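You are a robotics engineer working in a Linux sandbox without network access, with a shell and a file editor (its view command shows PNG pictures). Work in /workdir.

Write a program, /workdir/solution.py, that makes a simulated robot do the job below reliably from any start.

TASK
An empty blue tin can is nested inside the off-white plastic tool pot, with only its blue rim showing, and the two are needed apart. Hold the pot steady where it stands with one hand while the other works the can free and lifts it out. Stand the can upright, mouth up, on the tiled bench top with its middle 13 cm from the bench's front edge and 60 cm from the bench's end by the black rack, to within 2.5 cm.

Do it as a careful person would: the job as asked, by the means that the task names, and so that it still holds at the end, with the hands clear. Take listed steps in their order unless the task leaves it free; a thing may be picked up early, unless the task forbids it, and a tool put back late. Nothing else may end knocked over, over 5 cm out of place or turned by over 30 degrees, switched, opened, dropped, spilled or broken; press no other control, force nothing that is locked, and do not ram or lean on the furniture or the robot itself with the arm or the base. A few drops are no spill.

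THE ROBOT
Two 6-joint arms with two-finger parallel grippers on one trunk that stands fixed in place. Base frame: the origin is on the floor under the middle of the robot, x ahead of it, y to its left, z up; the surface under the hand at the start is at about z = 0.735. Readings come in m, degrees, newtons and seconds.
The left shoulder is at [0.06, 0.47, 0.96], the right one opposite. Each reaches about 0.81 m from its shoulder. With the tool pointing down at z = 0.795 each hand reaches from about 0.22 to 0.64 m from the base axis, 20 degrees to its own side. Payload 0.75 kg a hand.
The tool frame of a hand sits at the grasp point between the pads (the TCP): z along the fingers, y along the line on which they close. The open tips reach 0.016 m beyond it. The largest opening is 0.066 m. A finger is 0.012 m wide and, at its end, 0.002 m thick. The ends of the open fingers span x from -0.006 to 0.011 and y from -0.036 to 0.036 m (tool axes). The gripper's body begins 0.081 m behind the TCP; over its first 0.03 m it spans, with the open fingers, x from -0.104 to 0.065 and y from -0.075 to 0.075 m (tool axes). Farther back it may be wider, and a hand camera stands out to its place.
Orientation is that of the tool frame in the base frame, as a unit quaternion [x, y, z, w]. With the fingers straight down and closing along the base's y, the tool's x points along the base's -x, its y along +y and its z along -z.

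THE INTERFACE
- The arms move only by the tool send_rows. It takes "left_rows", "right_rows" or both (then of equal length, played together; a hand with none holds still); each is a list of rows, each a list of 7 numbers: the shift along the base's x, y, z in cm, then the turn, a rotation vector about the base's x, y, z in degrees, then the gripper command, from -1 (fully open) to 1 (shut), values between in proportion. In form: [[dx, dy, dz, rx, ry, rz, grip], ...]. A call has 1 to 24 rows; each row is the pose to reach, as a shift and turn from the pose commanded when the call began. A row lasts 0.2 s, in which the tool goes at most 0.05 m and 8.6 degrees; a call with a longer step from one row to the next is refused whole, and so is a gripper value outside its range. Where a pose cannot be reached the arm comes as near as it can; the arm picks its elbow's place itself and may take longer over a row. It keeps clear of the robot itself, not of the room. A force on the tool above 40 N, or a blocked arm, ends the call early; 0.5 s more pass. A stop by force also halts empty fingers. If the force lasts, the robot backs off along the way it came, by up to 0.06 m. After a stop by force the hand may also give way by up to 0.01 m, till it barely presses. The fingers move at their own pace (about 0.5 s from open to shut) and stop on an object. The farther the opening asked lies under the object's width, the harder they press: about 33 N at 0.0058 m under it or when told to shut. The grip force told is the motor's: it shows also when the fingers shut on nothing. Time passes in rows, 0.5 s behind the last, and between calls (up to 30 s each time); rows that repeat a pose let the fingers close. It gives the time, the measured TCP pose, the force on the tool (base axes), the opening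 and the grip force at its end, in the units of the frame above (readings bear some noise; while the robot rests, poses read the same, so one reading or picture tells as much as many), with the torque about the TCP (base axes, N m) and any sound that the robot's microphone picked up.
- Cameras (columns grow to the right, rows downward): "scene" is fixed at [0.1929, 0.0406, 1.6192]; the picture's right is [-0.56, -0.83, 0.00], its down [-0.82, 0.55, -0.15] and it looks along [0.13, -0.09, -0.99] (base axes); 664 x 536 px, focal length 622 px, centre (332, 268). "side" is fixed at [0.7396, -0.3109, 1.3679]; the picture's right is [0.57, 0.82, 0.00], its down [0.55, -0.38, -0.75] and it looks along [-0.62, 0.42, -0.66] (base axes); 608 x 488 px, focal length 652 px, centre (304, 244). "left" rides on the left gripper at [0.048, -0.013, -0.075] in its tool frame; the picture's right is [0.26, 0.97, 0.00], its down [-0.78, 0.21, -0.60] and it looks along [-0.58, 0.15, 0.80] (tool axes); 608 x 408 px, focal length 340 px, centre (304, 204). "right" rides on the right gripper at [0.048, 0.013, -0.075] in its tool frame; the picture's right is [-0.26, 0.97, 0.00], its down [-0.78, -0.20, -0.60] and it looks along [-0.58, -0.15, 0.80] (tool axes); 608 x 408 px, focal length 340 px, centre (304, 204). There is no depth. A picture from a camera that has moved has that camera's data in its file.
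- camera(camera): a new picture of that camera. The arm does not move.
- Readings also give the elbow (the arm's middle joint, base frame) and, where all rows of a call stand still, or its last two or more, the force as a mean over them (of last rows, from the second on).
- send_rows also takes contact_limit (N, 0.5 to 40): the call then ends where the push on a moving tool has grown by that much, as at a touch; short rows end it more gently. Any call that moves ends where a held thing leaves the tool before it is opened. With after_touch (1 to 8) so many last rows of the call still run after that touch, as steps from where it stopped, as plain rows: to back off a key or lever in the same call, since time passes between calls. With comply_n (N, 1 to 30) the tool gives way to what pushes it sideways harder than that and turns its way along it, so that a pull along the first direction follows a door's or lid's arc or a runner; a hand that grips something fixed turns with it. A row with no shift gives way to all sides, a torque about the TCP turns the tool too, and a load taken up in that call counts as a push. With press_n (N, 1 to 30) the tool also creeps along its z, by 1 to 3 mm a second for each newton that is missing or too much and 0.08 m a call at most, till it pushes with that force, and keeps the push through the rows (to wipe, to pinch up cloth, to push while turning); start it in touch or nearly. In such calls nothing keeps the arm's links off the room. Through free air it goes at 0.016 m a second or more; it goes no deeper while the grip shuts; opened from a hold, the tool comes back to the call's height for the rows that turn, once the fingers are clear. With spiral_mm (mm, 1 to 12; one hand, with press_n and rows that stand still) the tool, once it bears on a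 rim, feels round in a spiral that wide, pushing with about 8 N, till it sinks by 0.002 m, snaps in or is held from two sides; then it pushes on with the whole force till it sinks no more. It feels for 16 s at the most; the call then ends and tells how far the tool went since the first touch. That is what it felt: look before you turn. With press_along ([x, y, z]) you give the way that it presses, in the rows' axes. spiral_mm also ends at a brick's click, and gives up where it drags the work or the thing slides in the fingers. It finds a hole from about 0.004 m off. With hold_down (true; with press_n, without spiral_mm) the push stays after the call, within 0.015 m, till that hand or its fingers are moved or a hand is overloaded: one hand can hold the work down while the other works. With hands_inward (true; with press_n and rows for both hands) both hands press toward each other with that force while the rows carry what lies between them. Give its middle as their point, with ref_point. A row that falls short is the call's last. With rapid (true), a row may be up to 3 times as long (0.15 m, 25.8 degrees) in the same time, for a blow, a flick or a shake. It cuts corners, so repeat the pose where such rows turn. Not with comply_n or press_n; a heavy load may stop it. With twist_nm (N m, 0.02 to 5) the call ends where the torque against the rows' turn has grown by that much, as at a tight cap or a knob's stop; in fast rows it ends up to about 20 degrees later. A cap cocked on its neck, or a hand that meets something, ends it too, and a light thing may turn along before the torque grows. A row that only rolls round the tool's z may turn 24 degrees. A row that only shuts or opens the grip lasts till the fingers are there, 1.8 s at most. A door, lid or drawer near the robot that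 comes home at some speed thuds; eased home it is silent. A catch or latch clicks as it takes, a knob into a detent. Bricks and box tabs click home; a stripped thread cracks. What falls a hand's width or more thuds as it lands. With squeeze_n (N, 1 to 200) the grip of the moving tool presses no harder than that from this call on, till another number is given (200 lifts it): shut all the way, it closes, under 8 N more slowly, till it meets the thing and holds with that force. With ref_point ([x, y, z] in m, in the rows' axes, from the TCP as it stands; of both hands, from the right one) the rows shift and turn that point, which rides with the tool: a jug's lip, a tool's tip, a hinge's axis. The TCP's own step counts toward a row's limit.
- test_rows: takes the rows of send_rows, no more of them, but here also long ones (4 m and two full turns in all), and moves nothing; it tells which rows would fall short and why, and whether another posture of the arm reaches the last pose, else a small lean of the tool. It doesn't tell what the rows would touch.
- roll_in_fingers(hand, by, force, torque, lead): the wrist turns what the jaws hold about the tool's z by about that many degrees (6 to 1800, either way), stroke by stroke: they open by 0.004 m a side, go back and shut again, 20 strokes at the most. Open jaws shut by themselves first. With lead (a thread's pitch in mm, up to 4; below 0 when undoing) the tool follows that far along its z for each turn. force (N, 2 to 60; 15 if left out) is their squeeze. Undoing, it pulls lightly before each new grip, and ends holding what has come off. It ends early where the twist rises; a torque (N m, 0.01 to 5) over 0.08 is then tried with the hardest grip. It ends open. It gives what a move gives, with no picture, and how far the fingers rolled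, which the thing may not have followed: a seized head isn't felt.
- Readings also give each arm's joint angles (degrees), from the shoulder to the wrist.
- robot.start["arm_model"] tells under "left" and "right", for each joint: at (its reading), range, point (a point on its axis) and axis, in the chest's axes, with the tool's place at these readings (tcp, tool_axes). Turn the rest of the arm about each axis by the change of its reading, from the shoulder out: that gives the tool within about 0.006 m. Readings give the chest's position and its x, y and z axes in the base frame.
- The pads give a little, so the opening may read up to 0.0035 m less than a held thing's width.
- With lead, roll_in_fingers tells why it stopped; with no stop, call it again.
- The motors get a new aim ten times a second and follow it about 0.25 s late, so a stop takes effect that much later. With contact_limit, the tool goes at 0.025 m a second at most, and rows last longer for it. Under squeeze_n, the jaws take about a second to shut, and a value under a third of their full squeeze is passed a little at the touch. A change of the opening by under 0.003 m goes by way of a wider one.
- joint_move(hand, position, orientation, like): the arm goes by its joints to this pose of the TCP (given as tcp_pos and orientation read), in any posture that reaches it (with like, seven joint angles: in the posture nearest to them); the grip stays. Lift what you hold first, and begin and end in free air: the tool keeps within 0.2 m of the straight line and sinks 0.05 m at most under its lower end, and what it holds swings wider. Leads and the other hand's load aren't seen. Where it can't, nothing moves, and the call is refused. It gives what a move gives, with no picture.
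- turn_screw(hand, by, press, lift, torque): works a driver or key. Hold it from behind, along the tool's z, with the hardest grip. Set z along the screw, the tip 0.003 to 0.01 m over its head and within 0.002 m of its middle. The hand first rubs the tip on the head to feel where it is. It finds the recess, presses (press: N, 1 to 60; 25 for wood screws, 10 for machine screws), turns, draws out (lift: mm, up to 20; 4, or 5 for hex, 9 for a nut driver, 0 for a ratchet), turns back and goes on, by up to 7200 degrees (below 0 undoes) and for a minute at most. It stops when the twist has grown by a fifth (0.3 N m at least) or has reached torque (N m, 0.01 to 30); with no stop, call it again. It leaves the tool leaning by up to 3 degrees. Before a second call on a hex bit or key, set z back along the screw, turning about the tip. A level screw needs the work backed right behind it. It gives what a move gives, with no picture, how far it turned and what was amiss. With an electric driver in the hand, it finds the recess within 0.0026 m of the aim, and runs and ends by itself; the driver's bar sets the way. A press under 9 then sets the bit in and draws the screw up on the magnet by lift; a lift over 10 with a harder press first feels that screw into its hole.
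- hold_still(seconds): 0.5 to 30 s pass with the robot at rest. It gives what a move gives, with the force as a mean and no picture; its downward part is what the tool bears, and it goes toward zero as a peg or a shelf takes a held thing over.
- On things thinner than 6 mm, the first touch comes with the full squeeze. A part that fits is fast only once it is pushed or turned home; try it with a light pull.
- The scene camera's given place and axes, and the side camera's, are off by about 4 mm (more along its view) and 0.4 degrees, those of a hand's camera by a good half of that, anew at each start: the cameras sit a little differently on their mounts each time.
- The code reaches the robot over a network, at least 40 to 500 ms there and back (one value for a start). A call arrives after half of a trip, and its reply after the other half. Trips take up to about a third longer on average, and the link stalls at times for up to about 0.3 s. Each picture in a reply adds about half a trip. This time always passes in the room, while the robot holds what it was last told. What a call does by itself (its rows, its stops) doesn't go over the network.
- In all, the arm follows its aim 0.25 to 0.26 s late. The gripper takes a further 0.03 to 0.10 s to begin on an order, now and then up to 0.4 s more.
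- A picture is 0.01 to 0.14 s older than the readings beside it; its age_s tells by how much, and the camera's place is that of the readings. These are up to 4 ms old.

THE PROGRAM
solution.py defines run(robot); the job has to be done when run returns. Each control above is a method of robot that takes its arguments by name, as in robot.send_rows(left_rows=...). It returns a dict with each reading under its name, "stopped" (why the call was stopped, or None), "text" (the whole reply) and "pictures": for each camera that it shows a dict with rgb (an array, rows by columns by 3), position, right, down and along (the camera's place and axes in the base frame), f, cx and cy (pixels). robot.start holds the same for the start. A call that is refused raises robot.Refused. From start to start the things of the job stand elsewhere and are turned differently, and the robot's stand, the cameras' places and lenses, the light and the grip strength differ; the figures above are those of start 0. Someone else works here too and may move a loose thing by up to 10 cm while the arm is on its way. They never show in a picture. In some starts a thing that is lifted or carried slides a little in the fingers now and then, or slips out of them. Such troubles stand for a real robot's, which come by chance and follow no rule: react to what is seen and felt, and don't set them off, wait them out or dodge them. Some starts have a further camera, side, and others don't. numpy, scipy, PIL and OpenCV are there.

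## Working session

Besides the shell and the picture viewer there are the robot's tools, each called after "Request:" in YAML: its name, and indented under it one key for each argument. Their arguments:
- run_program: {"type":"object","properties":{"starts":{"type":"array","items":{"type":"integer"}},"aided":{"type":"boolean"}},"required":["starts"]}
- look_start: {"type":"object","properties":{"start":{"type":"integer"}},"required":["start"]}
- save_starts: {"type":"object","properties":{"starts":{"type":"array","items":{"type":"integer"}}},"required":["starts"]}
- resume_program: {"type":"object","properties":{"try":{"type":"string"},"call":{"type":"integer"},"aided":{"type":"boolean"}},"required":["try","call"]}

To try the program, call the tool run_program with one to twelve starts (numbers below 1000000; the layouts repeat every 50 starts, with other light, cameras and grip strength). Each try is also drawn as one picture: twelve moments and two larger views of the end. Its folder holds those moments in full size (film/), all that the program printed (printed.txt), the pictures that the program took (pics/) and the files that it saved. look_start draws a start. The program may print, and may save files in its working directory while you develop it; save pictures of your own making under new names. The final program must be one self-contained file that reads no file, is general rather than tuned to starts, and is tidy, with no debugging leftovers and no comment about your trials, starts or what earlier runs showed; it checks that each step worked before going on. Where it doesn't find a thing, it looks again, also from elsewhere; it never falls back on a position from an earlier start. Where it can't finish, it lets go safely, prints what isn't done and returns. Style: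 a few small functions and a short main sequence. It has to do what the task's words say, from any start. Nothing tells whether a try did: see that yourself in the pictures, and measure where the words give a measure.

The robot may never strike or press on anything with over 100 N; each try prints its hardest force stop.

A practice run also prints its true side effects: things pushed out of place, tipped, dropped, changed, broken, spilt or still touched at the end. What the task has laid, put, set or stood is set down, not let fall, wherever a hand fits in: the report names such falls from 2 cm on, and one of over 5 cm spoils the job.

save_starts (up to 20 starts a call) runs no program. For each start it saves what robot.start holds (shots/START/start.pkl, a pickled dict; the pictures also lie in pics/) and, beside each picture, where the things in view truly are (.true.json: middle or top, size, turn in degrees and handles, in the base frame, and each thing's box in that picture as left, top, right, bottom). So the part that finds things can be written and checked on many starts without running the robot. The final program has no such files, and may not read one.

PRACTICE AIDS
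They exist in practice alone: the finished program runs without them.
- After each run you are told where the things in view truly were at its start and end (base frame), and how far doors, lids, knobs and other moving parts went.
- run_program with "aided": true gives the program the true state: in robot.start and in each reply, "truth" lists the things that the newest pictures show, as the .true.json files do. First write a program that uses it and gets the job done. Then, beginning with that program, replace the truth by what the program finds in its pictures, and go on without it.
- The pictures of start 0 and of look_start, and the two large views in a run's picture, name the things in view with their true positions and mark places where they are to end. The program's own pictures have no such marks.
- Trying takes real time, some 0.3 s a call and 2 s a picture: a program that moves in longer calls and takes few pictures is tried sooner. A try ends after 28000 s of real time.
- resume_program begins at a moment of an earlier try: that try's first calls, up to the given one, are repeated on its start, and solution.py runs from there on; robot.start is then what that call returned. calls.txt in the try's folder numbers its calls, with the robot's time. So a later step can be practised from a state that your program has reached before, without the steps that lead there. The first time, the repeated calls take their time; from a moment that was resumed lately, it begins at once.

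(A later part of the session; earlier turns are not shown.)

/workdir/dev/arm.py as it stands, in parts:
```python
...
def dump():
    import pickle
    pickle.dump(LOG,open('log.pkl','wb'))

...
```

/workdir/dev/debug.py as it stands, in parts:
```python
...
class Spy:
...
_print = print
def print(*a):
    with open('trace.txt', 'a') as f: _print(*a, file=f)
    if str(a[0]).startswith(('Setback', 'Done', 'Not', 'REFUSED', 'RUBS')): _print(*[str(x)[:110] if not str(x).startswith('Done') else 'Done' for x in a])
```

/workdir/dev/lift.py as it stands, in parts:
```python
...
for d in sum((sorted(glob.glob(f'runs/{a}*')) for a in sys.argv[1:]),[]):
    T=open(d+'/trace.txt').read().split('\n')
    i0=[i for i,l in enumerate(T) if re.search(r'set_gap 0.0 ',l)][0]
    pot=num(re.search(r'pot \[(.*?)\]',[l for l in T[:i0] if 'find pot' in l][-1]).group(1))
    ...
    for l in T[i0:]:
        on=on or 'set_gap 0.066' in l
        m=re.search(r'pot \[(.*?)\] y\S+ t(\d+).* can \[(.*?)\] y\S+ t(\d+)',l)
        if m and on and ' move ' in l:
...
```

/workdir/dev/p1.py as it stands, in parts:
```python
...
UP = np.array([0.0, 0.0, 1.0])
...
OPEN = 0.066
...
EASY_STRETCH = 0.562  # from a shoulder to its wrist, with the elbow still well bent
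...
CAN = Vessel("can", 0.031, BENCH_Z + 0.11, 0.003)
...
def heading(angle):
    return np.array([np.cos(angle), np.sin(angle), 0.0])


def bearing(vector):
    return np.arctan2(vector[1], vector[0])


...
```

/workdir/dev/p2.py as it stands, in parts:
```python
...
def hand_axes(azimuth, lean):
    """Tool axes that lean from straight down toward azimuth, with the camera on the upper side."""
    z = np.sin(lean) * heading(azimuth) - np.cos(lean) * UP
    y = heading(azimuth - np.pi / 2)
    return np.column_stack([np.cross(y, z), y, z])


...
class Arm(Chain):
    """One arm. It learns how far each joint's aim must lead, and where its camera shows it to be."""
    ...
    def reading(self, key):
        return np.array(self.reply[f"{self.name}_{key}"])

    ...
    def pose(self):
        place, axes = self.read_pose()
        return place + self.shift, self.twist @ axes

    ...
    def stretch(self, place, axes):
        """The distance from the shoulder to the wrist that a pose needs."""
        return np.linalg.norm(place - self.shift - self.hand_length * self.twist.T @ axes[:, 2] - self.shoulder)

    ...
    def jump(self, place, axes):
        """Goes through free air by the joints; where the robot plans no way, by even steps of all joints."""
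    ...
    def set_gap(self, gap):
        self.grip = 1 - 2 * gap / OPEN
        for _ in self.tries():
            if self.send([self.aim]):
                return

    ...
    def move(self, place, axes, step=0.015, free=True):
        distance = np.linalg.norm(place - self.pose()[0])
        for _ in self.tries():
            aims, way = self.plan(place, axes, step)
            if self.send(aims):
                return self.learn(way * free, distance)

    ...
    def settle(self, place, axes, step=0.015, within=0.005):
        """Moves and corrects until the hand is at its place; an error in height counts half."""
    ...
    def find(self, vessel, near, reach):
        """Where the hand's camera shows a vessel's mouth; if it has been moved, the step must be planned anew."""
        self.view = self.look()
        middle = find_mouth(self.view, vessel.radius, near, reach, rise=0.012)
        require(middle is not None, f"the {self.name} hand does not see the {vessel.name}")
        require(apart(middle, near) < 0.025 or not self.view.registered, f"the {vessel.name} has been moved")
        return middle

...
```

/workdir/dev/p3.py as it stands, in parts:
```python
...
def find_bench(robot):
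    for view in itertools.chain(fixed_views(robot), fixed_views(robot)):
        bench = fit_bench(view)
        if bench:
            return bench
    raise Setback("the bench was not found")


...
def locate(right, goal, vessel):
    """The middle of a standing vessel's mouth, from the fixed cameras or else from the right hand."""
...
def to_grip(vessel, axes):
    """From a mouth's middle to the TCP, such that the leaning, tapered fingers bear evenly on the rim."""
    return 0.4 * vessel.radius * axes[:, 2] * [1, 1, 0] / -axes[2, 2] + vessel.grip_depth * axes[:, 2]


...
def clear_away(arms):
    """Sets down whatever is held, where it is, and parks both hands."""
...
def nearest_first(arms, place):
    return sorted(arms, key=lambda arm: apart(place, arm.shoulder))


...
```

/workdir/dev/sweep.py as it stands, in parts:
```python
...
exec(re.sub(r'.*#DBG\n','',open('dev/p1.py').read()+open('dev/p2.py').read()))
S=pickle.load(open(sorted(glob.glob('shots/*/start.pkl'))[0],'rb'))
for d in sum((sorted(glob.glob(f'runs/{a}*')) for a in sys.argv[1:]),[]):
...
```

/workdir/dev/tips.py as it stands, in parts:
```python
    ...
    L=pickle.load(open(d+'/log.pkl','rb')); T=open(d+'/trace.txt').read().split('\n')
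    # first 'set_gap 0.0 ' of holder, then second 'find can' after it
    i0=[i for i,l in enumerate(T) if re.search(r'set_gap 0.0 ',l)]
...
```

```bash
cd /workdir; cat > dev/gaps.py <<'EOF'
"""gap history while the can hangs"""
import pickle,sys,glob,re,numpy as np
for d in sum((sorted(glob.glob(f'runs/{a}*')) for a in sys.argv[1:]),[]):
    try: L=pickle.load(open(d+'/log.pkl','rb'))
    except Exception: continue
    seq=[]; h=None
    for n,a,r in L:
        if n=='camera': continue
        for s in ('left','right'):
            rows=a.get(s+'_rows')
            if rows and rows[-1][6]==-1 and 0.015<r[s+'_finger_gap']<0.06 and h is None: h=s; seq.append([])
            if rows and h==s and rows[-1][6]>-1: h=None
        if h:
            z=[t['centre'][2] for t in r.get('truth',[]) if t['name']=='blue tool can']
            seq[-1].append((r['clock'],r[h+'_finger_gap'],z[0] if z else np.nan))
    out=[]
    for s in seq:
        s=np.array(s); 
        if len(s)<3: continue
        j=np.diff(s[:,1])*1000
        out.append('%.1f>%.1f..%.1f (%ds, maxjump later %.1f)'%(s[0,1]*1000,s[1,1]*1000,s[-1,1]*1000,s[-1,0]-s[0,0],j[1:].max()))
    print(d[5:],' | '.join(out))
EOF
python3 dev/gaps.py 018 019 020 021 026 028; python3 -c "
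import pickle
L=pickle.load(open('/workdir/runs/028_start369/log.pkl','rb'))
print([k for k in L[55][2].keys()])
print([t for t in L[54][2]['truth'] if 'tool' in t['name']])"
```

```text
018_start1 34.8>39.3..39.9 (40s, maxjump later 0.3)
018_start19 33.4>39.5..39.7 (40s, maxjump later 0.2)
018_start28 34.6>39.5..39.7 (43s, maxjump later 0.1)
018_start32 28.3>28.9..29.4 (20s, maxjump later 0.2) | 31.7>33.8..36.3 (43s, maxjump later 1.2) | 31.5>33.4..33.9 (17s, maxjump later 0.2) | 35.4>35.4..36.0 (21s, maxjump later 0.3)
018_start35 34.3>38.7..39.3 (44s, maxjump later 0.3)
018_start38 31.0>33.4..34.6 (42s, maxjump later 0.3)
019_start102 31.2>31.5..35.0 (42s, maxjump later 2.3)
019_start106 29.0>33.3..34.3 (19s, maxjump later 0.4) | 32.5>33.9..35.3 (44s, maxjump later 0.4) | 31.1>31.8..33.6 (20s, maxjump later 1.4)
019_start108 39.8>39.9..40.0 (40s, maxjump later 0.1)
019_start109 29.7>30.5..31.5 (23s, maxjump later 0.5) | 32.5>35.7..36.5 (44s, maxjump later 0.3) | 37.5>54.0..56.5 (20s, maxjump later 2.0)
019_start111 33.1>35.5..37.0 (19s, maxjump later 0.5) | 33.2>33.3..34.3 (47s, maxjump later 0.1) | 39.6>54.2..58.5 (20s, maxjump later 4.0)
019_start112 36.5>36.5..37.8 (38s, maxjump later 0.4)
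019_start125 32.2>32.4..34.1 (42s, maxjump later 0.3)
019_start129 32.0>39.8..40.2 (57s, maxjump later 0.4)
019_start130 30.2>30.8..32.4 (42s, maxjump later 0.3)
019_start139 35.3>35.6..37.0 (44s, maxjump later 0.2)
019_start144 33.3>38.4..39.0 (19s, maxjump later 0.2) | 33.8>40.1..40.3 (44s, maxjump later 0.2) | 30.0>34.8..34.8 (18s, maxjump later 0.2)
019_start146 36.7>39.4..39.8 (42s, maxjump later 0.4)
020_start203 34.3>39.4..39.9 (42s, maxjump later 0.2)
020_start204 35.0>39.7..40.2 (45s, maxjump later 0.2)
020_start205 34.5>34.5..35.7 (43s, maxjump later 0.3)
020_start207 33.3>39.4..39.6 (44s, maxjump later 0.1)
020_start210 27.4>29.9..30.4 (17s, maxjump later 0.3) | 26.2>31.5..33.1 (42s, maxjump later 0.9) | 34.0>34.0..34.3 (18s, maxjump later 0.3)
020_start213 39.8>39.8..45.2 (43s, maxjump later 4.3)
020_start214 35.3>36.1..37.4 (42s, maxjump later 0.2)
020_start215 33.1>34.9..36.9 (44s, maxjump later 1.1)
020_start216 35.1>35.4..37.4 (43s, maxjump later 0.6)
020_start217 35.1>35.4..36.3 (40s, maxjump later 0.3)
020_start218 33.8>39.8..40.1 (43s, maxjump later 0.3)
020_start220 38.5>38.5..39.2 (46s, maxjump later 0.4)
021_start321 35.6>35.6..37.1 (45s, maxjump later 0.4)
021_start322 33.8>36.2..37.0 (39s, maxjump later 0.2)
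021_start323 34.7>35.0..36.0 (44s, maxjump later 0.4)
021_start324 33.5>33.7..35.0 (42s, maxjump later 0.2)
021_start326 29.4>30.6..33.6 (38s, maxjump later 2.0)
021_start327 29.1>31.0..31.6 (17s, maxjump later 0.3) | 30.7>33.1..34.3 (40s, maxjump later 0.2) | 34.2>34.3..34.3 (16s, maxjump later 0.0)
021_start331 35.8>39.8..40.2 (47s, maxjump later 0.2)
021_start334 38.9>39.1..39.6 (42s, maxjump later 0.2)
021_start336 35.5>35.5..36.5 (44s, maxjump later 0.3)
021_start337 35.4>35.4..36.7 (44s, maxjump later 0.2)
021_start340 30.6>31.7..32.8 (37s, maxjump later 0.4)
021_start341 37.0>40.0..40.3 (41s, maxjump later 0.3)
026_start129 30.4>39.8..39.8 (43s, maxjump later 0.0)
026_start309 34.8>35.0..36.0 (25s, maxjump later 0.3) | 34.8>36.0..37.2 (52s, maxjump later 0.3) | 41.3>52.6..55.7 (24s, maxjump later 2.8)
026_start311 30.1>31.6..34.4 (44s, maxjump later 1.0)
026_start317 27.9>28.4..31.5 (41s, maxjump later 1.0)
026_start326 29.9>30.7..32.2 (39s, maxjump later 0.7)
026_start333 27.9>29.0..31.0 (40s, maxjump later 0.3)
026_start334 34.4>37.4..38.9 (52s, maxjump later 0.2)
026_start335 34.1>36.9..40.3 (41s, maxjump later 3.1)
026_start338 32.1>39.2..39.7 (45s, maxjump later 0.3)
026_start339 35.1>37.1..38.2 (44s, maxjump later 0.4)
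026_start344 33.4>37.0..39.4 (15s, maxjump later 2.4) | 36.2>39.6..40.3 (45s, maxjump later 0.3) | 38.6>48.2..48.7 (17s, maxjump later 0.3)
026_start349 34.4>34.5..35.6 (39s, maxjump later 0.2)
028_start355 32.6>32.9..37.0 (44s, maxjump later 0.8)
028_start356 32.9>33.7..34.4 (13s, maxjump later 0.4) | 35.5>37.4..38.5 (43s, maxjump later 0.4) | 41.4>55.9..59.2 (16s, maxjump later 2.6)
028_start361 31.9>32.3..35.8 (46s, maxjump later 1.8)
028_start362 34.2>36.3..37.8 (40s, maxjump later 0.3)
028_start367 36.6>37.0..38.3 (51s, maxjump later 0.4)
028_start369 24.5>39.3..65.6 (24s, maxjump later 25.7)
028_start376 32.9>35.0..36.9 (48s, maxjump later 0.7)
028_start379 36.9>39.6..39.8 (40s, maxjump later 0.2)
028_start383 32.4>33.2..34.8 (41s, maxjump later 0.2)
028_start384 33.8>35.5..36.6 (46s, maxjump later 0.2)
028_start396 34.8>34.8..36.4 (46s, maxjump later 0.4)
028_start398 33.3>34.3..36.4 (40s, maxjump later 0.6)
['stopped', 'text', 'clock', 'left_tcp_pos', 'left_orientation', 'left_wrist_force', 'left_torque', 'left_finger_gap', 'left_gripper_force', 'left_joint angles', 'left_elbow', 'right_tcp_pos', 'right_orientation', 'right_wrist_force', 'right_torque', 'right_finger_gap', 'right_gripper_force', 'right_joint angles', 'right_elbow', 'chest position', 'chest axes', 'truth', 'pictures']
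[{'name': 'white tool pot', 'centre': [0.417, -0.059, 0.798], 'size': [0.094, 0.092, 0.125], 'yaw': -42.0, 'tilt': 0, 'foot_top_z': [0.735, 0.86]}, {'name': 'blue tool can', 'centre': [0.414, -0.049, 0.953], 'size': [0.068, 0.068, 0.11], 'yaw': -46.0, 'tilt': 4, 'foot_top_z': [0.895, 1.011]}]
```

View /workdir/runs/028_start369/pics/058_right.png

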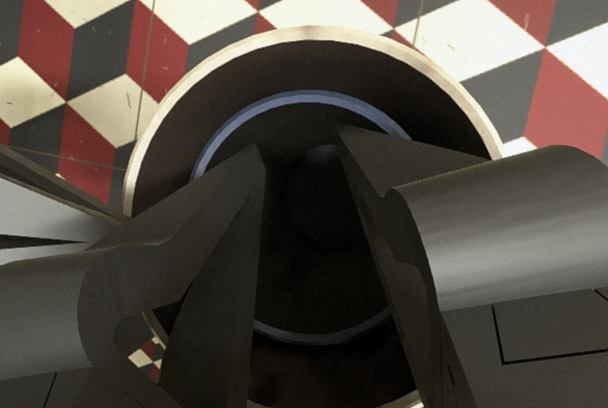

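```bash
cd /workdir; cat > dev/gaps2.py <<'EOF'
"""depth of the TCP under the can's top, gap and tilt while the can is lifted out"""
import pickle,sys,glob,re,numpy as np
for d in sum((sorted(glob.glob(f'runs/{a}*')) for a in sys.argv[1:]),[]):
    try: L=pickle.load(open(d+'/log.pkl','rb'))
    except Exception: continue
    seq=[]; h=None
    for n,a,r in L:
        if n=='camera': continue
        for s in ('left','right'):
            rows=a.get(s+'_rows')
            if rows and rows[-1][6]==-1 and 0.015<r[s+'_finger_gap']<0.06 and h is None: h=s; seq.append([])
            if rows and h==s and rows[-1][6]>-1: h=None
        if h:
            c=[t for t in r.get('truth',[]) if t['name']=='blue tool can']
            seq[-1].append((r['clock'],1000*r[h+'_finger_gap'],c[0]['centre'][2] if c else np.nan,c[0]['tilt'] if c else np.nan,r[h+'_tcp_pos'][2]))
    for s in seq:
        s=np.array(s)
        if len(s)<3 or np.nanmax(s[:,2])<0.9: continue
        j=np.diff(s[:,1]); k=1+j[1:].argmax()
        if j[k]>0.9 or s[:,1].max()>39.2:
            print(d[5:].ljust(12),'gap %.1f>%.1f..%.1f'%(s[0,1],s[1,1],s[-1,1]),'slid',(1000*((s[1:8,4]-s[1:8,2])-(s[0,4]-s[0,2]))).round(0).astype(int),'tilt',s[1:12,3],'jump %.1f at z %.3f>%.3f +%ds'%(j[k],s[k,2],s[k+1,2],s[k+1,0]-s[0,0]) if j[k]>0.9 else '')
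EOF
python3 dev/gaps2.py 018 019 020 021 026 028 2>/dev/null | sed 's/\. / /g; s/  */ /g'
```

```text
018_start1 gap 34.8>39.3..39.9 slid [3 2 3 3 4 4 3] tilt [1 2 3 3 3 3 3 4 4 7 7.] 
018_start19 gap 33.4>39.5..39.7 slid [3 4 3 3 3 3 3] tilt [2 2 1 1 1 1 1 2 1 5 4.] 
018_start28 gap 34.6>39.5..39.7 slid [3 3 3 3 3 3 4] tilt [1 2 2 6 6 6 6 7 4 3 5.] 
018_start32 gap 31.7>33.8..36.3 slid [2 3 3 3 4 3 3] tilt [ 3 6 11 11 12 12 12 8 6 6 8.] jump 1.2 at z 0.807>0.869 +6s
018_start35 gap 34.3>38.7..39.3 slid [2 2 1 1 1 0 0] tilt [ 9 9 11 15 15 15 16 16 7 6 6.] 
019_start102 gap 31.2>31.5..35.0 slid [0 2 2 2 2 2 2] tilt [1 3 4 4 4 5 5 5 4 7 8.] jump 2.3 at z 0.805>0.859 +5s
019_start108 gap 39.8>39.9..40.0 slid [0 0 0 0 0 0 0] tilt [1 1 2 7 7 7 7 7 1 1 1.] 
019_start129 gap 32.0>39.8..40.2 slid [5 5 5 4 5 4 5] tilt [ 2 1 1 2 2 2 5 5 10 10 10.] 
019_start144 gap 33.8>40.1..40.3 slid [4 3 5 5 5 6 5] tilt [0 0 1 6 6 6 6 6 2 1 1.] 
019_start146 gap 36.7>39.4..39.8 slid [ 0 0 -1 0 0 0 0] tilt [2 3 3 3 3 3 3 3 3 4 3.] 
020_start203 gap 34.3>39.4..39.9 slid [2 2 2 2 2 2 2] tilt [2 5 7 7 8 8 8 6 3 6 5.] 
020_start204 gap 35.0>39.7..40.2 slid [2 2 2 2 2 2 1] tilt [2 4 9 9 9 9 9 6 2 4 4.] 
020_start207 gap 33.3>39.4..39.6 slid [3 3 4 4 3 4 4] tilt [2 2 8 8 8 8 8 4 3 5 5.] 
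020_start213 gap 39.8>39.8..45.2 slid [0 1 3 3 3 3 4] tilt [1 0 4 4 4 4 5 5 4 5 5.] jump 4.3 at z 0.861>0.937 +9s
020_start215 gap 33.1>34.9..36.9 slid [1 2 2 2 2 2 2] tilt [3 5 6 7 7 7 7 4 5 3 5.] jump 1.1 at z 0.805>0.865 +6s
020_start218 gap 33.8>39.8..40.1 slid [3 3 3 3 2 3 3] tilt [1 2 8 8 8 8 8 0 2 2 1.] 
021_start326 gap 29.4>30.6..33.6 slid [1 3 3 3 3 4 3] tilt [ 1 8 9 9 10 10 10 9 9 10 11.] jump 2.0 at z 0.804>0.859 +5s
021_start331 gap 35.8>39.8..40.2 slid [2 3 3 3 3 3 3] tilt [1 2 4 4 4 5 5 4 4 4 4.] 
021_start334 gap 38.9>39.1..39.6 slid [ 0 -1 -1 0 -1 0 0] tilt [1 1 1 1 1 1 2 1 1 4 3.] 
021_start341 gap 37.0>40.0..40.3 slid [1 1 1 1 1 1 1] tilt [0 1 4 4 4 4 4 3 1 3 3.] 
026_start129 gap 30.4>39.8..39.8 slid [6 6 6 7 7 6 7] tilt [3 2 4 8 8 8 8 8 3 1 2.] 
026_start311 gap 30.1>31.6..34.4 slid [0 1 1 2 2 1 1] tilt [1 2 3 4 4 4 4 5 4 3 5.] jump 1.0 at z 0.867>0.942 +9s
026_start317 gap 27.9>28.4..31.5 slid [0 0 1 1 2 2 2] tilt [0 2 3 4 4 4 5 5 4 5 5.] jump 1.0 at z 0.836>0.865 +6s
026_start335 gap 34.1>36.9..40.3 slid [1 3 3 2 2 3 2] tilt [ 8 7 8 12 13 13 13 13 2 2 3.] jump 3.1 at z 0.800>0.836 +5s
026_start338 gap 32.1>39.2..39.7 slid [4 4 4 4 4 4 5] tilt [0 1 1 1 4 4 5 5 5 8 3.] 
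026_start344 gap 36.2>39.6..40.3 slid [2 2 3 3 4 3 4] tilt [2 4 5 9 9 9 9 9 5 3 3.] 
028_start361 gap 31.9>32.3..35.8 slid [0 0 0 0 0 1 0] tilt [1 2 2 3 3 3 4 4 4 3 6.] jump 1.8 at z 0.820>0.815 +31s
028_start369 gap 24.5>39.3..65.6 slid [ 7 7 7 7 9 9 10] tilt [ 1 1 0 0 4 4 4 4 3 90.] jump 25.7 at z 0.953>0.917 +21s
028_start379 gap 36.9>39.6..39.8 slid [3 3 3 3 3 3 4] tilt [ 4 5 6 11 11 11 11 11 5 2 2.] 
```

```bash
cd /workdir; cat > dev/grip.py <<'EOF'

# ---- grip experiment
def run(robot):
    robot = Spy(robot); out = []
    left, right = arms = Arm(robot, "left"), Arm(robot, "right")
    clear_away(arms)
    left.bench = right.bench = find_bench(robot)
    can = locate(right, np.array([0.35, 0.07, CAN.top]), CAN)
    arm = nearest_first(arms, can)[0]
    azimuth = bearing(can - arm.shoulder) - arm.side * np.radians(20)
    rng = np.random.default_rng(int(can[0] * 1e6))
    def st():
        t = [t for t in robot.truth if t['name'] == 'blue tool can']
        return (arm.reading('finger_gap'), *arm.pose()[0], *(t[0]['centre'] if t else [np.nan] * 3), t[0]['tilt'] if t else np.nan)
    A = hand_axes(azimuth, np.radians(26))
    arm.jump(can + 0.13 * UP - 0.03 * heading(azimuth), A)
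    can = arm.find(CAN, can, 0.1)
    try:
      for depth, off in TRIALS(rng):
        lean = np.radians(rng.choice([20, 26, 32])); A = hand_axes(azimuth, lean)
        offset = (0.4 * 0.031 * np.tan(lean) + off) * heading(azimuth) + depth * A[:, 2]
        arm.settle(can + 0.06 * UP + 0.006 * heading(azimuth), A, within=0.008)
        arm.set_gap(OPEN)
        can = arm.find(CAN, can, 0.02)
        arm.set_gap(0.005)
        arm.settle(can + offset + (0.024 + depth) * UP, A, step=0.008, within=0.003)
        arm.move(can + offset, A, step=0.006, free=False)
        s = [st()]; err = (arm.pose()[0] - can - offset) @ np.array([heading(azimuth), heading(azimuth + np.pi / 2), UP]).T
        arm.set_gap(OPEN); s.append(st())
        p = arm.pose()[0]
        arm.move(p + 0.022 * UP, A, step=0.008); s.append(st())
        arm.move(p + 0.045 * UP, A, step=0.008); s.append(st())
        arm.reply = robot.hold_still(seconds=20); s.append(st())
        arm.move(p + 0.006 * UP, A, step=0.006, free=False); s.append(st())
        arm.set_gap(0.01)
        arm.move(arm.pose()[0] + 0.012 * UP, A, step=0.006)
        out.append(dict(depth=depth, off=off, lean=lean, err=err, s=np.array(s), az=azimuth))
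    except Setback as e: _print(e)
    pickle.dump(out, open('grip.pkl', 'wb'))
    clear_away(arms)
def TRIALS(rng):
    return [(d, 0.0) for d in rng.permutation([-0.003, 0.003, 0.008, 0.013, 0.018, 0.024])]
EOF
cat > dev/grip_show.py <<'EOF'
import pickle,sys,glob,numpy as np
R=[]
for d in sum((sorted(glob.glob(f'runs/{a}*')) for a in sys.argv[1:]),[]):
    for t in pickle.load(open(d+'/grip.pkl','rb')): R.append((t['depth'],t['off'],t['lean'],d[9:],t))
for dep,off,lean,d,t in sorted(R,key=lambda r:r[:4]):
    s=t['s']; rel=1000*(s[:,3]-s[:,6]); u=np.array([np.cos(t['az']),np.sin(t['az'])])
    print('d%2.0f o%2.0f l%.0f %s'%(dep*1000,off*1000,np.degrees(lean),d[5:]),'err %2.0f %2.0f %2.0f'%tuple(t['err']*1000),'gap',' '.join('%.1f'%g for g in s[1:5,0]*1000),'slid',' '.join('%.0f'%v for v in rel[1:5]-rel[0]),'tilt %d %d'%(s[2,7],s[4,7]))
EOF
cat dev/p1.py dev/p2.py dev/p3.py dev/debug.py dev/grip.py > solution.py; python3 -c "import solution"
```

```text
(no output)
```

Request:
run_program:
  starts: [369,313,329,333,338,341,304,318]
  aided: true

```text
start 369: the program ran to its end; ended at 299 s after 88 calls; force stops 0; side effects: tool pot was pushed out of place; picture: runs/030_start369/film.png
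truly, at the start (base frame, m): white tool pot middle [0.414, -0.052, 0.798], turned -45.0 degrees; blue tool can middle [0.418, -0.056, 0.794], turned -45.0 degrees; tiled bench top top [0.813, -0.318, 0.735], turned -45.0 degrees; green carrier bag middle [0.581, 0.279, 0.762]; brown scrap board middle [0.58, 0.311, 0.746], turned -70.0 degrees; key scrap board middle [0.651, 0.233, 0.746], turned -35.0 degrees; yellow scrap board middle [0.651, 0.266, 0.758], turned -13.0 degrees
truly, at the end (base frame, m): white tool pot middle [0.442, 0.003, 0.798], turned -37.0 degrees; blue tool can middle [0.444, 0.007, 0.794], turned -52.0 degrees; white woven sack middle [0.621, 0.67, 0.846], turned -45.0 degrees

start 313: the program ran to its end; ended at 259 s after 78 calls; force stops 0; side effects: none; picture: runs/030_start313/film.png
truly, at the start (base frame, m): white tool pot middle [0.464, -0.074, 0.798], turned -45.0 degrees; blue tool can middle [0.467, -0.077, 0.794], turned -45.0 degrees; tiled bench top top [0.849, -0.354, 0.735], turned -45.0 degrees; green carrier bag middle [0.616, 0.244, 0.762]; brown scrap board middle [0.615, 0.276, 0.746], turned -70.0 degrees; yellow scrap board middle [0.686, 0.231, 0.758], turned -13.0 degrees; key scrap board middle [0.686, 0.198, 0.746], turned -35.0 degrees
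truly, at the end (base frame, m): white tool pot middle [0.481, -0.049, 0.798], turned -66.0 degrees; blue tool can middle [0.481, -0.047, 0.794], turned -54.0 degrees; white woven sack middle [0.656, 0.635, 0.846], turned -45.0 degrees
the can has been moved

start 329: the program ran to its end; ended at 155 s after 54 calls; force stops 10, the hardest at 40 N; side effects: tool can is still touched; tool can does not stay where it was left; picture: runs/030_start329/film.png
truly, at the start (base frame, m): white tool pot middle [0.57, -0.038, 0.798], turned -45.0 degrees; blue tool can middle [0.573, -0.041, 0.794], turned -45.0 degrees; tiled bench top top [0.884, -0.389, 0.735], turned -45.0 degrees
truly, at the end (base frame, m): white tool pot middle [0.555, -0.073, 0.798], turned -29.0 degrees; blue tool can middle [0.342, -0.493, 1.047], turned -15.0 degrees
truly, parts that move: long nose pliers handle turns from 0 (shut) to 32 (open) degrees: 0 at the start, 0 to 0 on the way, 0 at the end
the right arm is stopped again and again

start 333: the program ran to its end; ended at 147 s after 57 calls; force stops 12, the hardest at 40 N; side effects: none; picture: runs/030_start333/film.png
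truly, at the start (base frame, m): white tool pot middle [0.526, 0.059, 0.798], turned -45.0 degrees; blue tool can middle [0.53, 0.056, 0.794], turned -45.0 degrees; tiled bench top top [0.813, -0.318, 0.735], turned -45.0 degrees; green carrier bag middle [0.581, 0.279, 0.762]; brown scrap board middle [0.58, 0.311, 0.746], turned -70.0 degrees; cooker less key middle [0.728, 0.432, 0.895], slid to -0.0 (shut 0.0, open 0.001); yellow scrap board middle [0.651, 0.266, 0.758], turned -13.0 degrees; cooker more key middle [0.745, 0.415, 0.895], slid to -0.0 (shut 0.0, open 0.001); key scrap board middle [0.651, 0.233, 0.746], turned -35.0 degrees; cooker timer key middle [0.747, 0.437, 0.895], slid to -0.0 (shut 0.0, open 0.001); cooker rice key middle [0.762, 0.398, 0.895], slid to -0.0 (shut 0.0, open 0.001); cooker soup key middle [0.764, 0.42, 0.895], slid to -0.0 (shut 0.0, open 0.001); cooker milk key middle [0.779, 0.381, 0.894], slid to -0.0 (shut 0.0, open 0.001); cooker fry key middle [0.781, 0.403, 0.894], slid to -0.0 (shut 0.0, open 0.001); cooker lock key middle [0.796, 0.364, 0.894], slid to -0.0 (shut 0.0, open 0.001); cooker boil key middle [0.798, 0.385, 0.894], slid to -0.0 (shut 0.0, open 0.001)
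truly, at the end (base frame, m): white tool pot middle [0.556, 0.028, 0.798], turned -41.0 degrees; blue tool can middle [0.557, 0.027, 0.794], turned -35.0 degrees; tiled bench top top [0.813, -0.318, 0.735], turned -45.0 degrees; white woven sack middle [0.621, 0.67, 0.846], turned -45.0 degrees; brown scrap board middle [0.58, 0.311, 0.746], turned -70.0 degrees; green carrier bag middle [0.581, 0.279, 0.762]
truly, parts that move: cooker less key slides from 0 (shut) to 1 (open) mm: -0 at the start, -0 to -0 on the way, -0 at the end; cooker more key slides from 0 (shut) to 1 (open) mm: -0 at the start, -0 to -0 on the way, -0 at the end; cooker timer key slides from 0 (shut) to 1 (open) mm: -0 at the start, -0 to -0 on the way, -0 at the end; cooker rice key slides from 0 (shut) to 1 (open) mm: -0 at the start, -0 to -0 on the way, -0 at the end; cooker soup key slides from 0 (shut) to 1 (open) mm: -0 at the start, -0 to -0 on the way, -0 at the end; cooker milk key slides from 0 (shut) to 1 (open) mm: -0 at the start, -0 to -0 on the way, -0 at the end; cooker fry key slides from 0 (shut) to 1 (open) mm: -0 at the start, -0 to -0 on the way, -0 at the end; cooker lock key slides from 0 (shut) to 1 (open) mm: -0 at the start, -0 to -0 on the way, -0 at the end
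the left arm is stopped again and again

start 338: the program crashed; ended at 338 s after 118 calls; force stops 33, the hardest at 40 N; side effects: tool can is still touched; picture: runs/030_start338/film.png
truly, at the start (base frame, m): white tool pot middle [0.483, -0.002, 0.798], turned -45.0 degrees; blue tool can middle [0.486, -0.006, 0.794], turned -45.0 degrees; tiled bench top top [0.884, -0.389, 0.735], turned -45.0 degrees
truly, at the end (base frame, m): white tool pot middle [0.506, 0.028, 0.798], turned -52.0 degrees; blue tool can middle [0.502, 0.025, 0.815], turned -57.0 degrees; green carrier bag middle [0.651, 0.209, 0.762]; key scrap board middle [0.721, 0.163, 0.746], turned -35.0 degrees; brown scrap board middle [0.651, 0.24, 0.746], turned -70.0 degrees; yellow scrap board middle [0.721, 0.195, 0.758], turned -13.0 degrees; stored circuit board middle [0.78, 0.366, 0.755], turned -48.0 degrees
truly, parts that move: long nose pliers handle turns from 0 (shut) to 32 (open) degrees: 0 at the start, 0 to 0 on the way, 0 at the end
the right arm is stopped again and again
Traceback (most recent call last):
  File "solution.py", line 876, in run
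    clear_away(arms)
    ~~~~~~~~~~^^^^^^
  File "solution.py", line 727, in clear_away
    arm.park()
    ~~~~~~~~^^
  File "solution.py", line 476, in park
    self.move(place + 0.06 * (UP - axes[:, 2]), axes)
    ~~~~~~~~~^^^^^^^^^^^^^^^^^^^^^^^^^^^^^^^^^^^^^^^^
  File "solution.py", line 808, in g
    r = f(self, *a, **k); return r
  File "solution.py", line 414, in move
    for _ in self.tries():
             ~~~~~~~~~~^^
  File "solution.py", line 352, in tries
    raise Setback(f"the {self.name} arm is stopped again and again")
<run_path>.Setback: the right arm is stopped again and again

start 341: the program ran to its end; ended at 312 s after 91 calls; force stops 1, the hardest at 40 N; side effects: tool pot was pushed out of place; picture: runs/030_start341/film.png
truly, at the start (base frame, m): white tool pot middle [0.54, -0.058, 0.798], turned -45.0 degrees; blue tool can middle [0.543, -0.062, 0.794], turned -45.0 degrees; tiled bench top top [0.849, -0.353, 0.735], turned -45.0 degrees; green carrier bag middle [0.616, 0.244, 0.762]; brown scrap board middle [0.615, 0.276, 0.746], turned -70.0 degrees; yellow scrap board middle [0.686, 0.231, 0.758], turned -13.0 degrees; key scrap board middle [0.686, 0.198, 0.746], turned -35.0 degrees
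truly, at the end (base frame, m): white tool pot middle [0.587, -0.013, 0.798], turned -38.0 degrees; blue tool can middle [0.592, -0.009, 0.794], turned -40.0 degrees; white woven sack middle [0.656, 0.635, 0.846], turned -45.0 degrees
truly, parts that move: long nose pliers handle turns from 0 (shut) to 32 (open) degrees: 0 at the start, 0 to 0 on the way, 0 at the end

start 304: the program ran to its end; ended at 273 s after 87 calls; force stops 16, the hardest at 40 N; side effects: none; picture: runs/030_start304/film.png
truly, at the start (base frame, m): white tool pot middle [0.593, -0.112, 0.798], turned -45.0 degrees; blue tool can middle [0.597, -0.116, 0.794], turned -45.0 degrees; tiled bench top top [0.849, -0.354, 0.735], turned -45.0 degrees; green carrier bag middle [0.616, 0.244, 0.762]; brown scrap board middle [0.615, 0.276, 0.746], turned -70.0 degrees; yellow scrap board middle [0.686, 0.231, 0.758], turned -13.0 degrees; key scrap board middle [0.686, 0.198, 0.746], turned -35.0 degrees
truly, at the end (base frame, m): white tool pot middle [0.631, -0.088, 0.798], turned -40.0 degrees; blue tool can middle [0.634, -0.085, 0.794], turned -49.0 degrees; white woven sack middle [0.656, 0.635, 0.846], turned -45.0 degrees
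truly, parts that move: long nose pliers handle turns from 0 (shut) to 32 (open) degrees: 0 at the start, 0 to 0 on the way, 0 at the end
the can has been moved

start 318: the program ran to its end; ended at 91 s after 32 calls; force stops 9, the hardest at 40 N; side effects: none; picture: runs/030_start318/film.png
truly, at the start (base frame, m): white tool pot middle [0.522, -0.015, 0.798], turned -45.0 degrees; blue tool can middle [0.525, -0.019, 0.794], turned -45.0 degrees; tiled bench top top [0.813, -0.389, 0.735], turned -45.0 degrees; green carrier bag middle [0.58, 0.209, 0.762]; brown scrap board middle [0.58, 0.241, 0.746], turned -70.0 degrees; yellow scrap board middle [0.651, 0.195, 0.758], turned -13.0 degrees; key scrap board middle [0.65, 0.163, 0.746], turned -35.0 degrees
truly, at the end (base frame, m): white tool pot middle [0.527, -0.013, 0.798], turned -45.0 degrees; blue tool can middle [0.526, -0.015, 0.794], turned -39.0 degrees; white woven sack middle [0.62, 0.6, 0.846], turned -45.0 degrees
truly, parts that move: long nose pliers handle turns from 0 (shut) to 32 (open) degrees: 0 at the start, 0 to 0 on the way, 0 at the end
the right arm is stopped again and again
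```

```bash
cd /workdir; python3 dev/grip_show.py 030
```

```text
d-3 o 0 l20 341 err -2 -1 -2 gap 38.9 40.7 40.7 41.1 slid 3 3 3 3 tilt 3 4
d-3 o 0 l20 369 err  1 -2  2 gap 33.0 38.6 38.6 38.7 slid -1 1 2 2 tilt 2 1
d-3 o 0 l26 329 err -2 -1 -2 gap 39.4 39.4 39.8 40.0 slid -2 -1 -1 -0 tilt 0 2
d-3 o 0 l32 304 err -2  1 -12 gap 27.5 40.0 40.0 40.0 slid 3 9 9 10 tilt 1 1
d-3 o 0 l32 313 err -0  0 -0 gap 37.4 39.4 39.4 39.4 slid -0 0 1 1 tilt 0 1
d-3 o 0 l32 338 err  1 -1 -0 gap 34.3 34.8 34.8 35.4 slid 1 0 1 1 tilt 0 2
d 3 o 0 l20 304 err  1 -2  5 gap 39.0 39.0 39.4 39.7 slid -1 -1 -1 -0 tilt 2 1
d 3 o 0 l26 313 err  1  0 -1 gap 28.9 31.3 31.3 31.6 slid -0 0 1 1 tilt 1 3
d 3 o 0 l32 329 err  1 -0  0 gap 39.8 39.8 39.8 40.0 slid 2 3 3 3 tilt 1 1
d 3 o 0 l32 338 err -0 -0 -4 gap 30.8 33.2 33.2 33.8 slid 7 8 8 9 tilt 1 2
d 3 o 0 l32 341 err  1 -1  1 gap 37.0 40.0 40.0 40.0 slid 4 5 5 5 tilt 0 1
d 3 o 0 l32 369 err  1  0 -1 gap 25.0 39.2 39.2 39.4 slid 4 12 12 13 tilt 1 2
d 8 o 0 l20 318 err -2 -1 -6 gap 22.4 30.6 47.7 48.3 slid 4 10 24 24 tilt 3 3
d 8 o 0 l26 341 err -0  2 -1 gap 27.0 29.2 29.2 30.0 slid 3 4 5 4 tilt 3 6
d 8 o 0 l32 333 err -1 -1 -2 gap 26.6 39.4 39.4 39.6 slid 5 12 12 12 tilt 0 2
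d 8 o 0 l32 369 err -1  1  1 gap 27.4 39.4 39.4 39.5 slid 7 14 14 14 tilt 1 2
d13 o 0 l20 369 err  0 -0  1 gap 17.4 30.8 30.8 31.0 slid 2 11 12 12 tilt 2 4
d13 o 0 l26 338 err  0 -2  2 gap 18.6 28.4 28.4 28.6 slid -0 6 6 6 tilt 4 6
d13 o 0 l26 341 err  2 -1  3 gap 23.3 28.5 28.9 29.2 slid 0 3 3 4 tilt 4 6
d13 o 0 l32 313 err -0 -0  0 gap 24.1 39.8 39.8 39.8 slid 6 15 14 15 tilt 2 1
d18 o 0 l20 369 err  1  1  4 gap 13.9 28.8 33.6 33.8 slid 2 12 16 16 tilt 3 5
d18 o 0 l26 304 err  1 -1 -3 gap 13.8 28.2 28.2 28.2 slid 3 11 10 11 tilt 3 3
d18 o 0 l26 333 err  8  1 30 gap 37.4 40.3 40.3 40.5 slid -7 -6 -6 -6 tilt 7 5
d18 o 0 l32 313 err 10 -2 27 gap 40.5 66.0 66.0 66.0 slid -2 26 46 55 tilt 0 0
d18 o 0 l32 338 err 10 -1 30 gap 40.5 65.9 65.9 65.9 slid -4 17 49 55 tilt 0 0
d18 o 0 l32 341 err  1 -0  7 gap 39.6 40.0 40.7 41.1 slid 13 12 14 14 tilt 3 2
d24 o 0 l20 338 err  1  0  3 gap 10.8 26.7 37.0 37.3 slid 4 14 24 23 tilt 5 2
d24 o 0 l26 304 err  5 -3  1 gap 2.6 25.0 28.8 29.1 slid 0 11 12 13 tilt 3 7
d24 o 0 l32 313 err 14 -2 41 gap 44.5 66.0 66.0 66.0 slid -10 24 38 47 tilt 0 0
d24 o 0 l32 341 err  3 -3  9 gap 34.0 39.2 39.6 40.0 slid 13 16 15 16 tilt 1 1
d24 o 0 l32 369 err 14 -2 38 gap 35.0 39.9 39.9 40.0 slid -6 -4 -5 -4 tilt 7 4
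```

```bash
cd /workdir; cat > solution.py <<'EOF'
def run(robot):
    out=[]
    for i in range(22):
        r=robot.hold_still(seconds=0.5)
        c=[t for t in r.get('truth',[]) if 'can' in t['name']]
        out.append('%.1f:%.1f/%s/%s'%(r['clock'],1000*r['right_finger_gap'],round(1000*(r['right_tcp_pos'][2]-c[0]['centre'][2]),1) if c else '',c[0]['tilt'] if c else ''))
    print(' '.join(out))
EOF
```

```text
(no output)
```

Request:
resume_program:
  try: "028_start369"
  call: 52
  aided: true

```text
start 369: the program ran to its end; ended at 119 s after 22 calls; force stops 0; side effects: tool can is still touched; tool pot is still touched; picture: runs/031_start369/film.png
truly, at the start (base frame, m): white tool pot middle [0.414, -0.052, 0.798], turned -45.0 degrees; blue tool can middle [0.418, -0.056, 0.794], turned -45.0 degrees; tiled bench top top [0.813, -0.318, 0.735], turned -45.0 degrees; green carrier bag middle [0.581, 0.279, 0.762]; brown scrap board middle [0.58, 0.311, 0.746], turned -70.0 degrees; key scrap board middle [0.651, 0.233, 0.746], turned -35.0 degrees; yellow scrap board middle [0.651, 0.266, 0.758], turned -13.0 degrees
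truly, at the end (base frame, m): white tool pot middle [0.418, -0.059, 0.798], turned -42.0 degrees; blue tool can middle [0.415, -0.034, 0.954], turned -46.0 degrees; green carrier bag middle [0.581, 0.279, 0.762]; key scrap board middle [0.651, 0.233, 0.746], turned -35.0 degrees; brown scrap board middle [0.58, 0.311, 0.746], turned -70.0 degrees; yellow scrap board middle [0.651, 0.266, 0.758], turned -13.0 degrees
94.8:39.8/56.2/4 95.9:39.8/56.0/4 97.0:39.8/55.9/4 98.2:39.8/56.3/4 99.3:39.8/55.8/4 100.5:39.9/56.5/5 101.6:39.9/56.0/5 102.8:50.5/60.4/11 103.9:50.6/59.8/11 105.0:50.6/60.0/11 106.2:50.6/59.4/11 107.3:50.6/59.9/11 108.5:50.7/60.2/11 109.6:50.7/59.4/11 110.8:50.7/59.7/11 111.9:50.7/59.9/11 113.1:50.7/60.0/11 114.2:50.8/60.2/11 115.4:50.8/60.5/11 116.5:50.8/59.7/11 117.6:50.8/59.9/11 118.8:50.8/60.1/11
```

Request:
resume_program:
  try: "028_start369"
  call: 51
  aided: true

```text
start 369: the program ran to its end; ended at 116 s after 22 calls; force stops 0; side effects: tool can is still touched; tool pot is still touched; picture: runs/032_start369/film.png
truly, at the start (base frame, m): white tool pot middle [0.414, -0.052, 0.798], turned -45.0 degrees; blue tool can middle [0.418, -0.056, 0.794], turned -45.0 degrees; tiled bench top top [0.813, -0.318, 0.735], turned -45.0 degrees; green carrier bag middle [0.581, 0.279, 0.762]; brown scrap board middle [0.58, 0.311, 0.746], turned -70.0 degrees; key scrap board middle [0.651, 0.233, 0.746], turned -35.0 degrees; yellow scrap board middle [0.651, 0.266, 0.758], turned -13.0 degrees
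truly, at the end (base frame, m): white tool pot middle [0.418, -0.059, 0.798], turned -42.0 degrees; blue tool can middle [0.419, -0.057, 0.881], turned -45.0 degrees; green carrier bag middle [0.581, 0.279, 0.762]; key scrap board middle [0.651, 0.233, 0.746], turned -35.0 degrees; brown scrap board middle [0.58, 0.311, 0.746], turned -70.0 degrees; yellow scrap board middle [0.651, 0.266, 0.758], turned -13.0 degrees
91.7:39.4/54.3/0 92.8:39.4/54.4/0 94.0:39.5/54.1/0 95.1:39.5/54.7/0 96.2:39.5/54.2/1 97.4:39.5/53.9/1 98.5:39.5/54.4/1 99.7:39.5/53.9/1 100.8:39.5/54.3/1 101.9:39.5/54.6/1 103.1:39.6/54.0/1 104.2:39.6/54.5/1 105.4:39.7/53.9/1 106.5:39.7/54.4/1 107.7:39.7/54.8/2 108.8:39.7/55.0/2 109.9:39.7/54.3/2 111.1:39.7/54.5/2 112.2:39.7/54.9/2 113.4:39.7/55.1/2 114.5:39.8/54.4/2 115.6:39.8/54.3/2
```

```bash
cd /workdir; cat > dev/leans.py <<'EOF'
import pickle,sys,glob,re,numpy as np
exec(re.sub(r'.*#DBG\n','',open('dev/p1.py').read()+open('dev/p2.py').read()+open('dev/p3.py').read()))
S=pickle.load(open(sorted(glob.glob('shots/*/start.pkl'))[0],'rb'))
class R: start=S
A={n:Arm(R,n) for n in ('left','right')}
print('hand length',A['left'].hand_length, 'links',np.linalg.norm(np.diff(A['left'].pivots[[1,2,4]],axis=0),axis=1))
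rows=[]
for d in sum((sorted(glob.glob(f'runs/{a}*')) for a in sys.argv[1:]),[]):
    T=open(d+'/trace.txt').read().split('\n')
    i0=[i for i,l in enumerate(T) if re.search(r'set_gap 0.0 ',l)][0]
    j=[l for l in T[i0:] if ' jump ' in l][0]; lean=int(j.split()[-1]); arm=A['left' if ' L jump' in j else 'right']
    can=np.array(re.search(r'can \[(.*?)\]',[l for l in T[i0:] if 'find can' in l][0]).group(1).split(),float)
    goal=np.array(re.search(r'GOAL \[(.*?)\]','\n'.join(T)).group(1).split(),float)
    i1=[i for i,l in enumerate(T) if i>i0 and 'set_gap 0.066' in l][0]
    g=[float(re.search(r'\] gap ([0-9.]+)',l).group(1))*1000 for l in T[i1:] if ' move ' in l and (' L ' if arm.name=='left' else ' R ') in l]
    def need(p,az):
        for l in range(0,45):
            ax=hand_axes(az,np.radians(l))
            if arm.stretch(p+to_grip(CAN,ax),ax)<EASY_STRETCH: break
        return l
    rows.append((lean,need(can,bearing(can-arm.shoulder)-arm.side*np.radians(20)),need(goal,bearing(goal-arm.shoulder)),g[3],d[5:],arm.name[0]))
for l in sorted({r[0] for r in rows}):
    print(l,' '.join('%s(%d,%d):%.0f'%(r[5],r[1],r[2],r[3]) for r in rows if r[0]==l))
EOF
python3 dev/leans.py 018 019 020 021 026 028
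```

```text
hand length 0.199718076297565 links [0.30585632 0.29996885]
0 l(44,0):0
20 r(8,4):35 r(16,13):33 r(0,7):37 r(0,3):37 r(10,19):39 r(0,2):37 r(20,12):35 r(0,2):33 r(16,14):34 r(11,4):36 r(0,0):32 r(19,17):36 r(0,5):33 r(0,2):31 r(12,16):35 r(8,3):35 r(15,17):37 r(1,6):33 r(0,6):37 r(0,3):36
21 r(16,14):36 r(0,6):35 r(16,18):35 r(18,14):36 r(0,4):37 r(9,19):33 r(0,7):32 r(16,21):36 r(12,21):36 r(15,20):36 l(20,0):37
23 r(8,23):34
24 r(7,24):36 l(23,0):29 r(10,24):37
25 r(9,25):31 r(11,25):36
26 l(25,0):36 l(25,0):34
27 r(16,27):39 r(16,27):38
30 r(0,30):35
31 r(25,31):34
32 r(8,42):39 r(0,41):40 r(29,40):40 l(41,0):39 r(32,18):40 r(41,29):40 r(33,33):40 r(0,34):40 r(31,35):40 r(30,37):40 r(32,35):40 r(6,41):45 r(32,19):40 r(10,36):40 r(28,38):40 r(41,29):40 l(44,0):40 r(23,31):39 r(37,41):40 r(0,44):39 r(41,32):40 r(0,33):35
```

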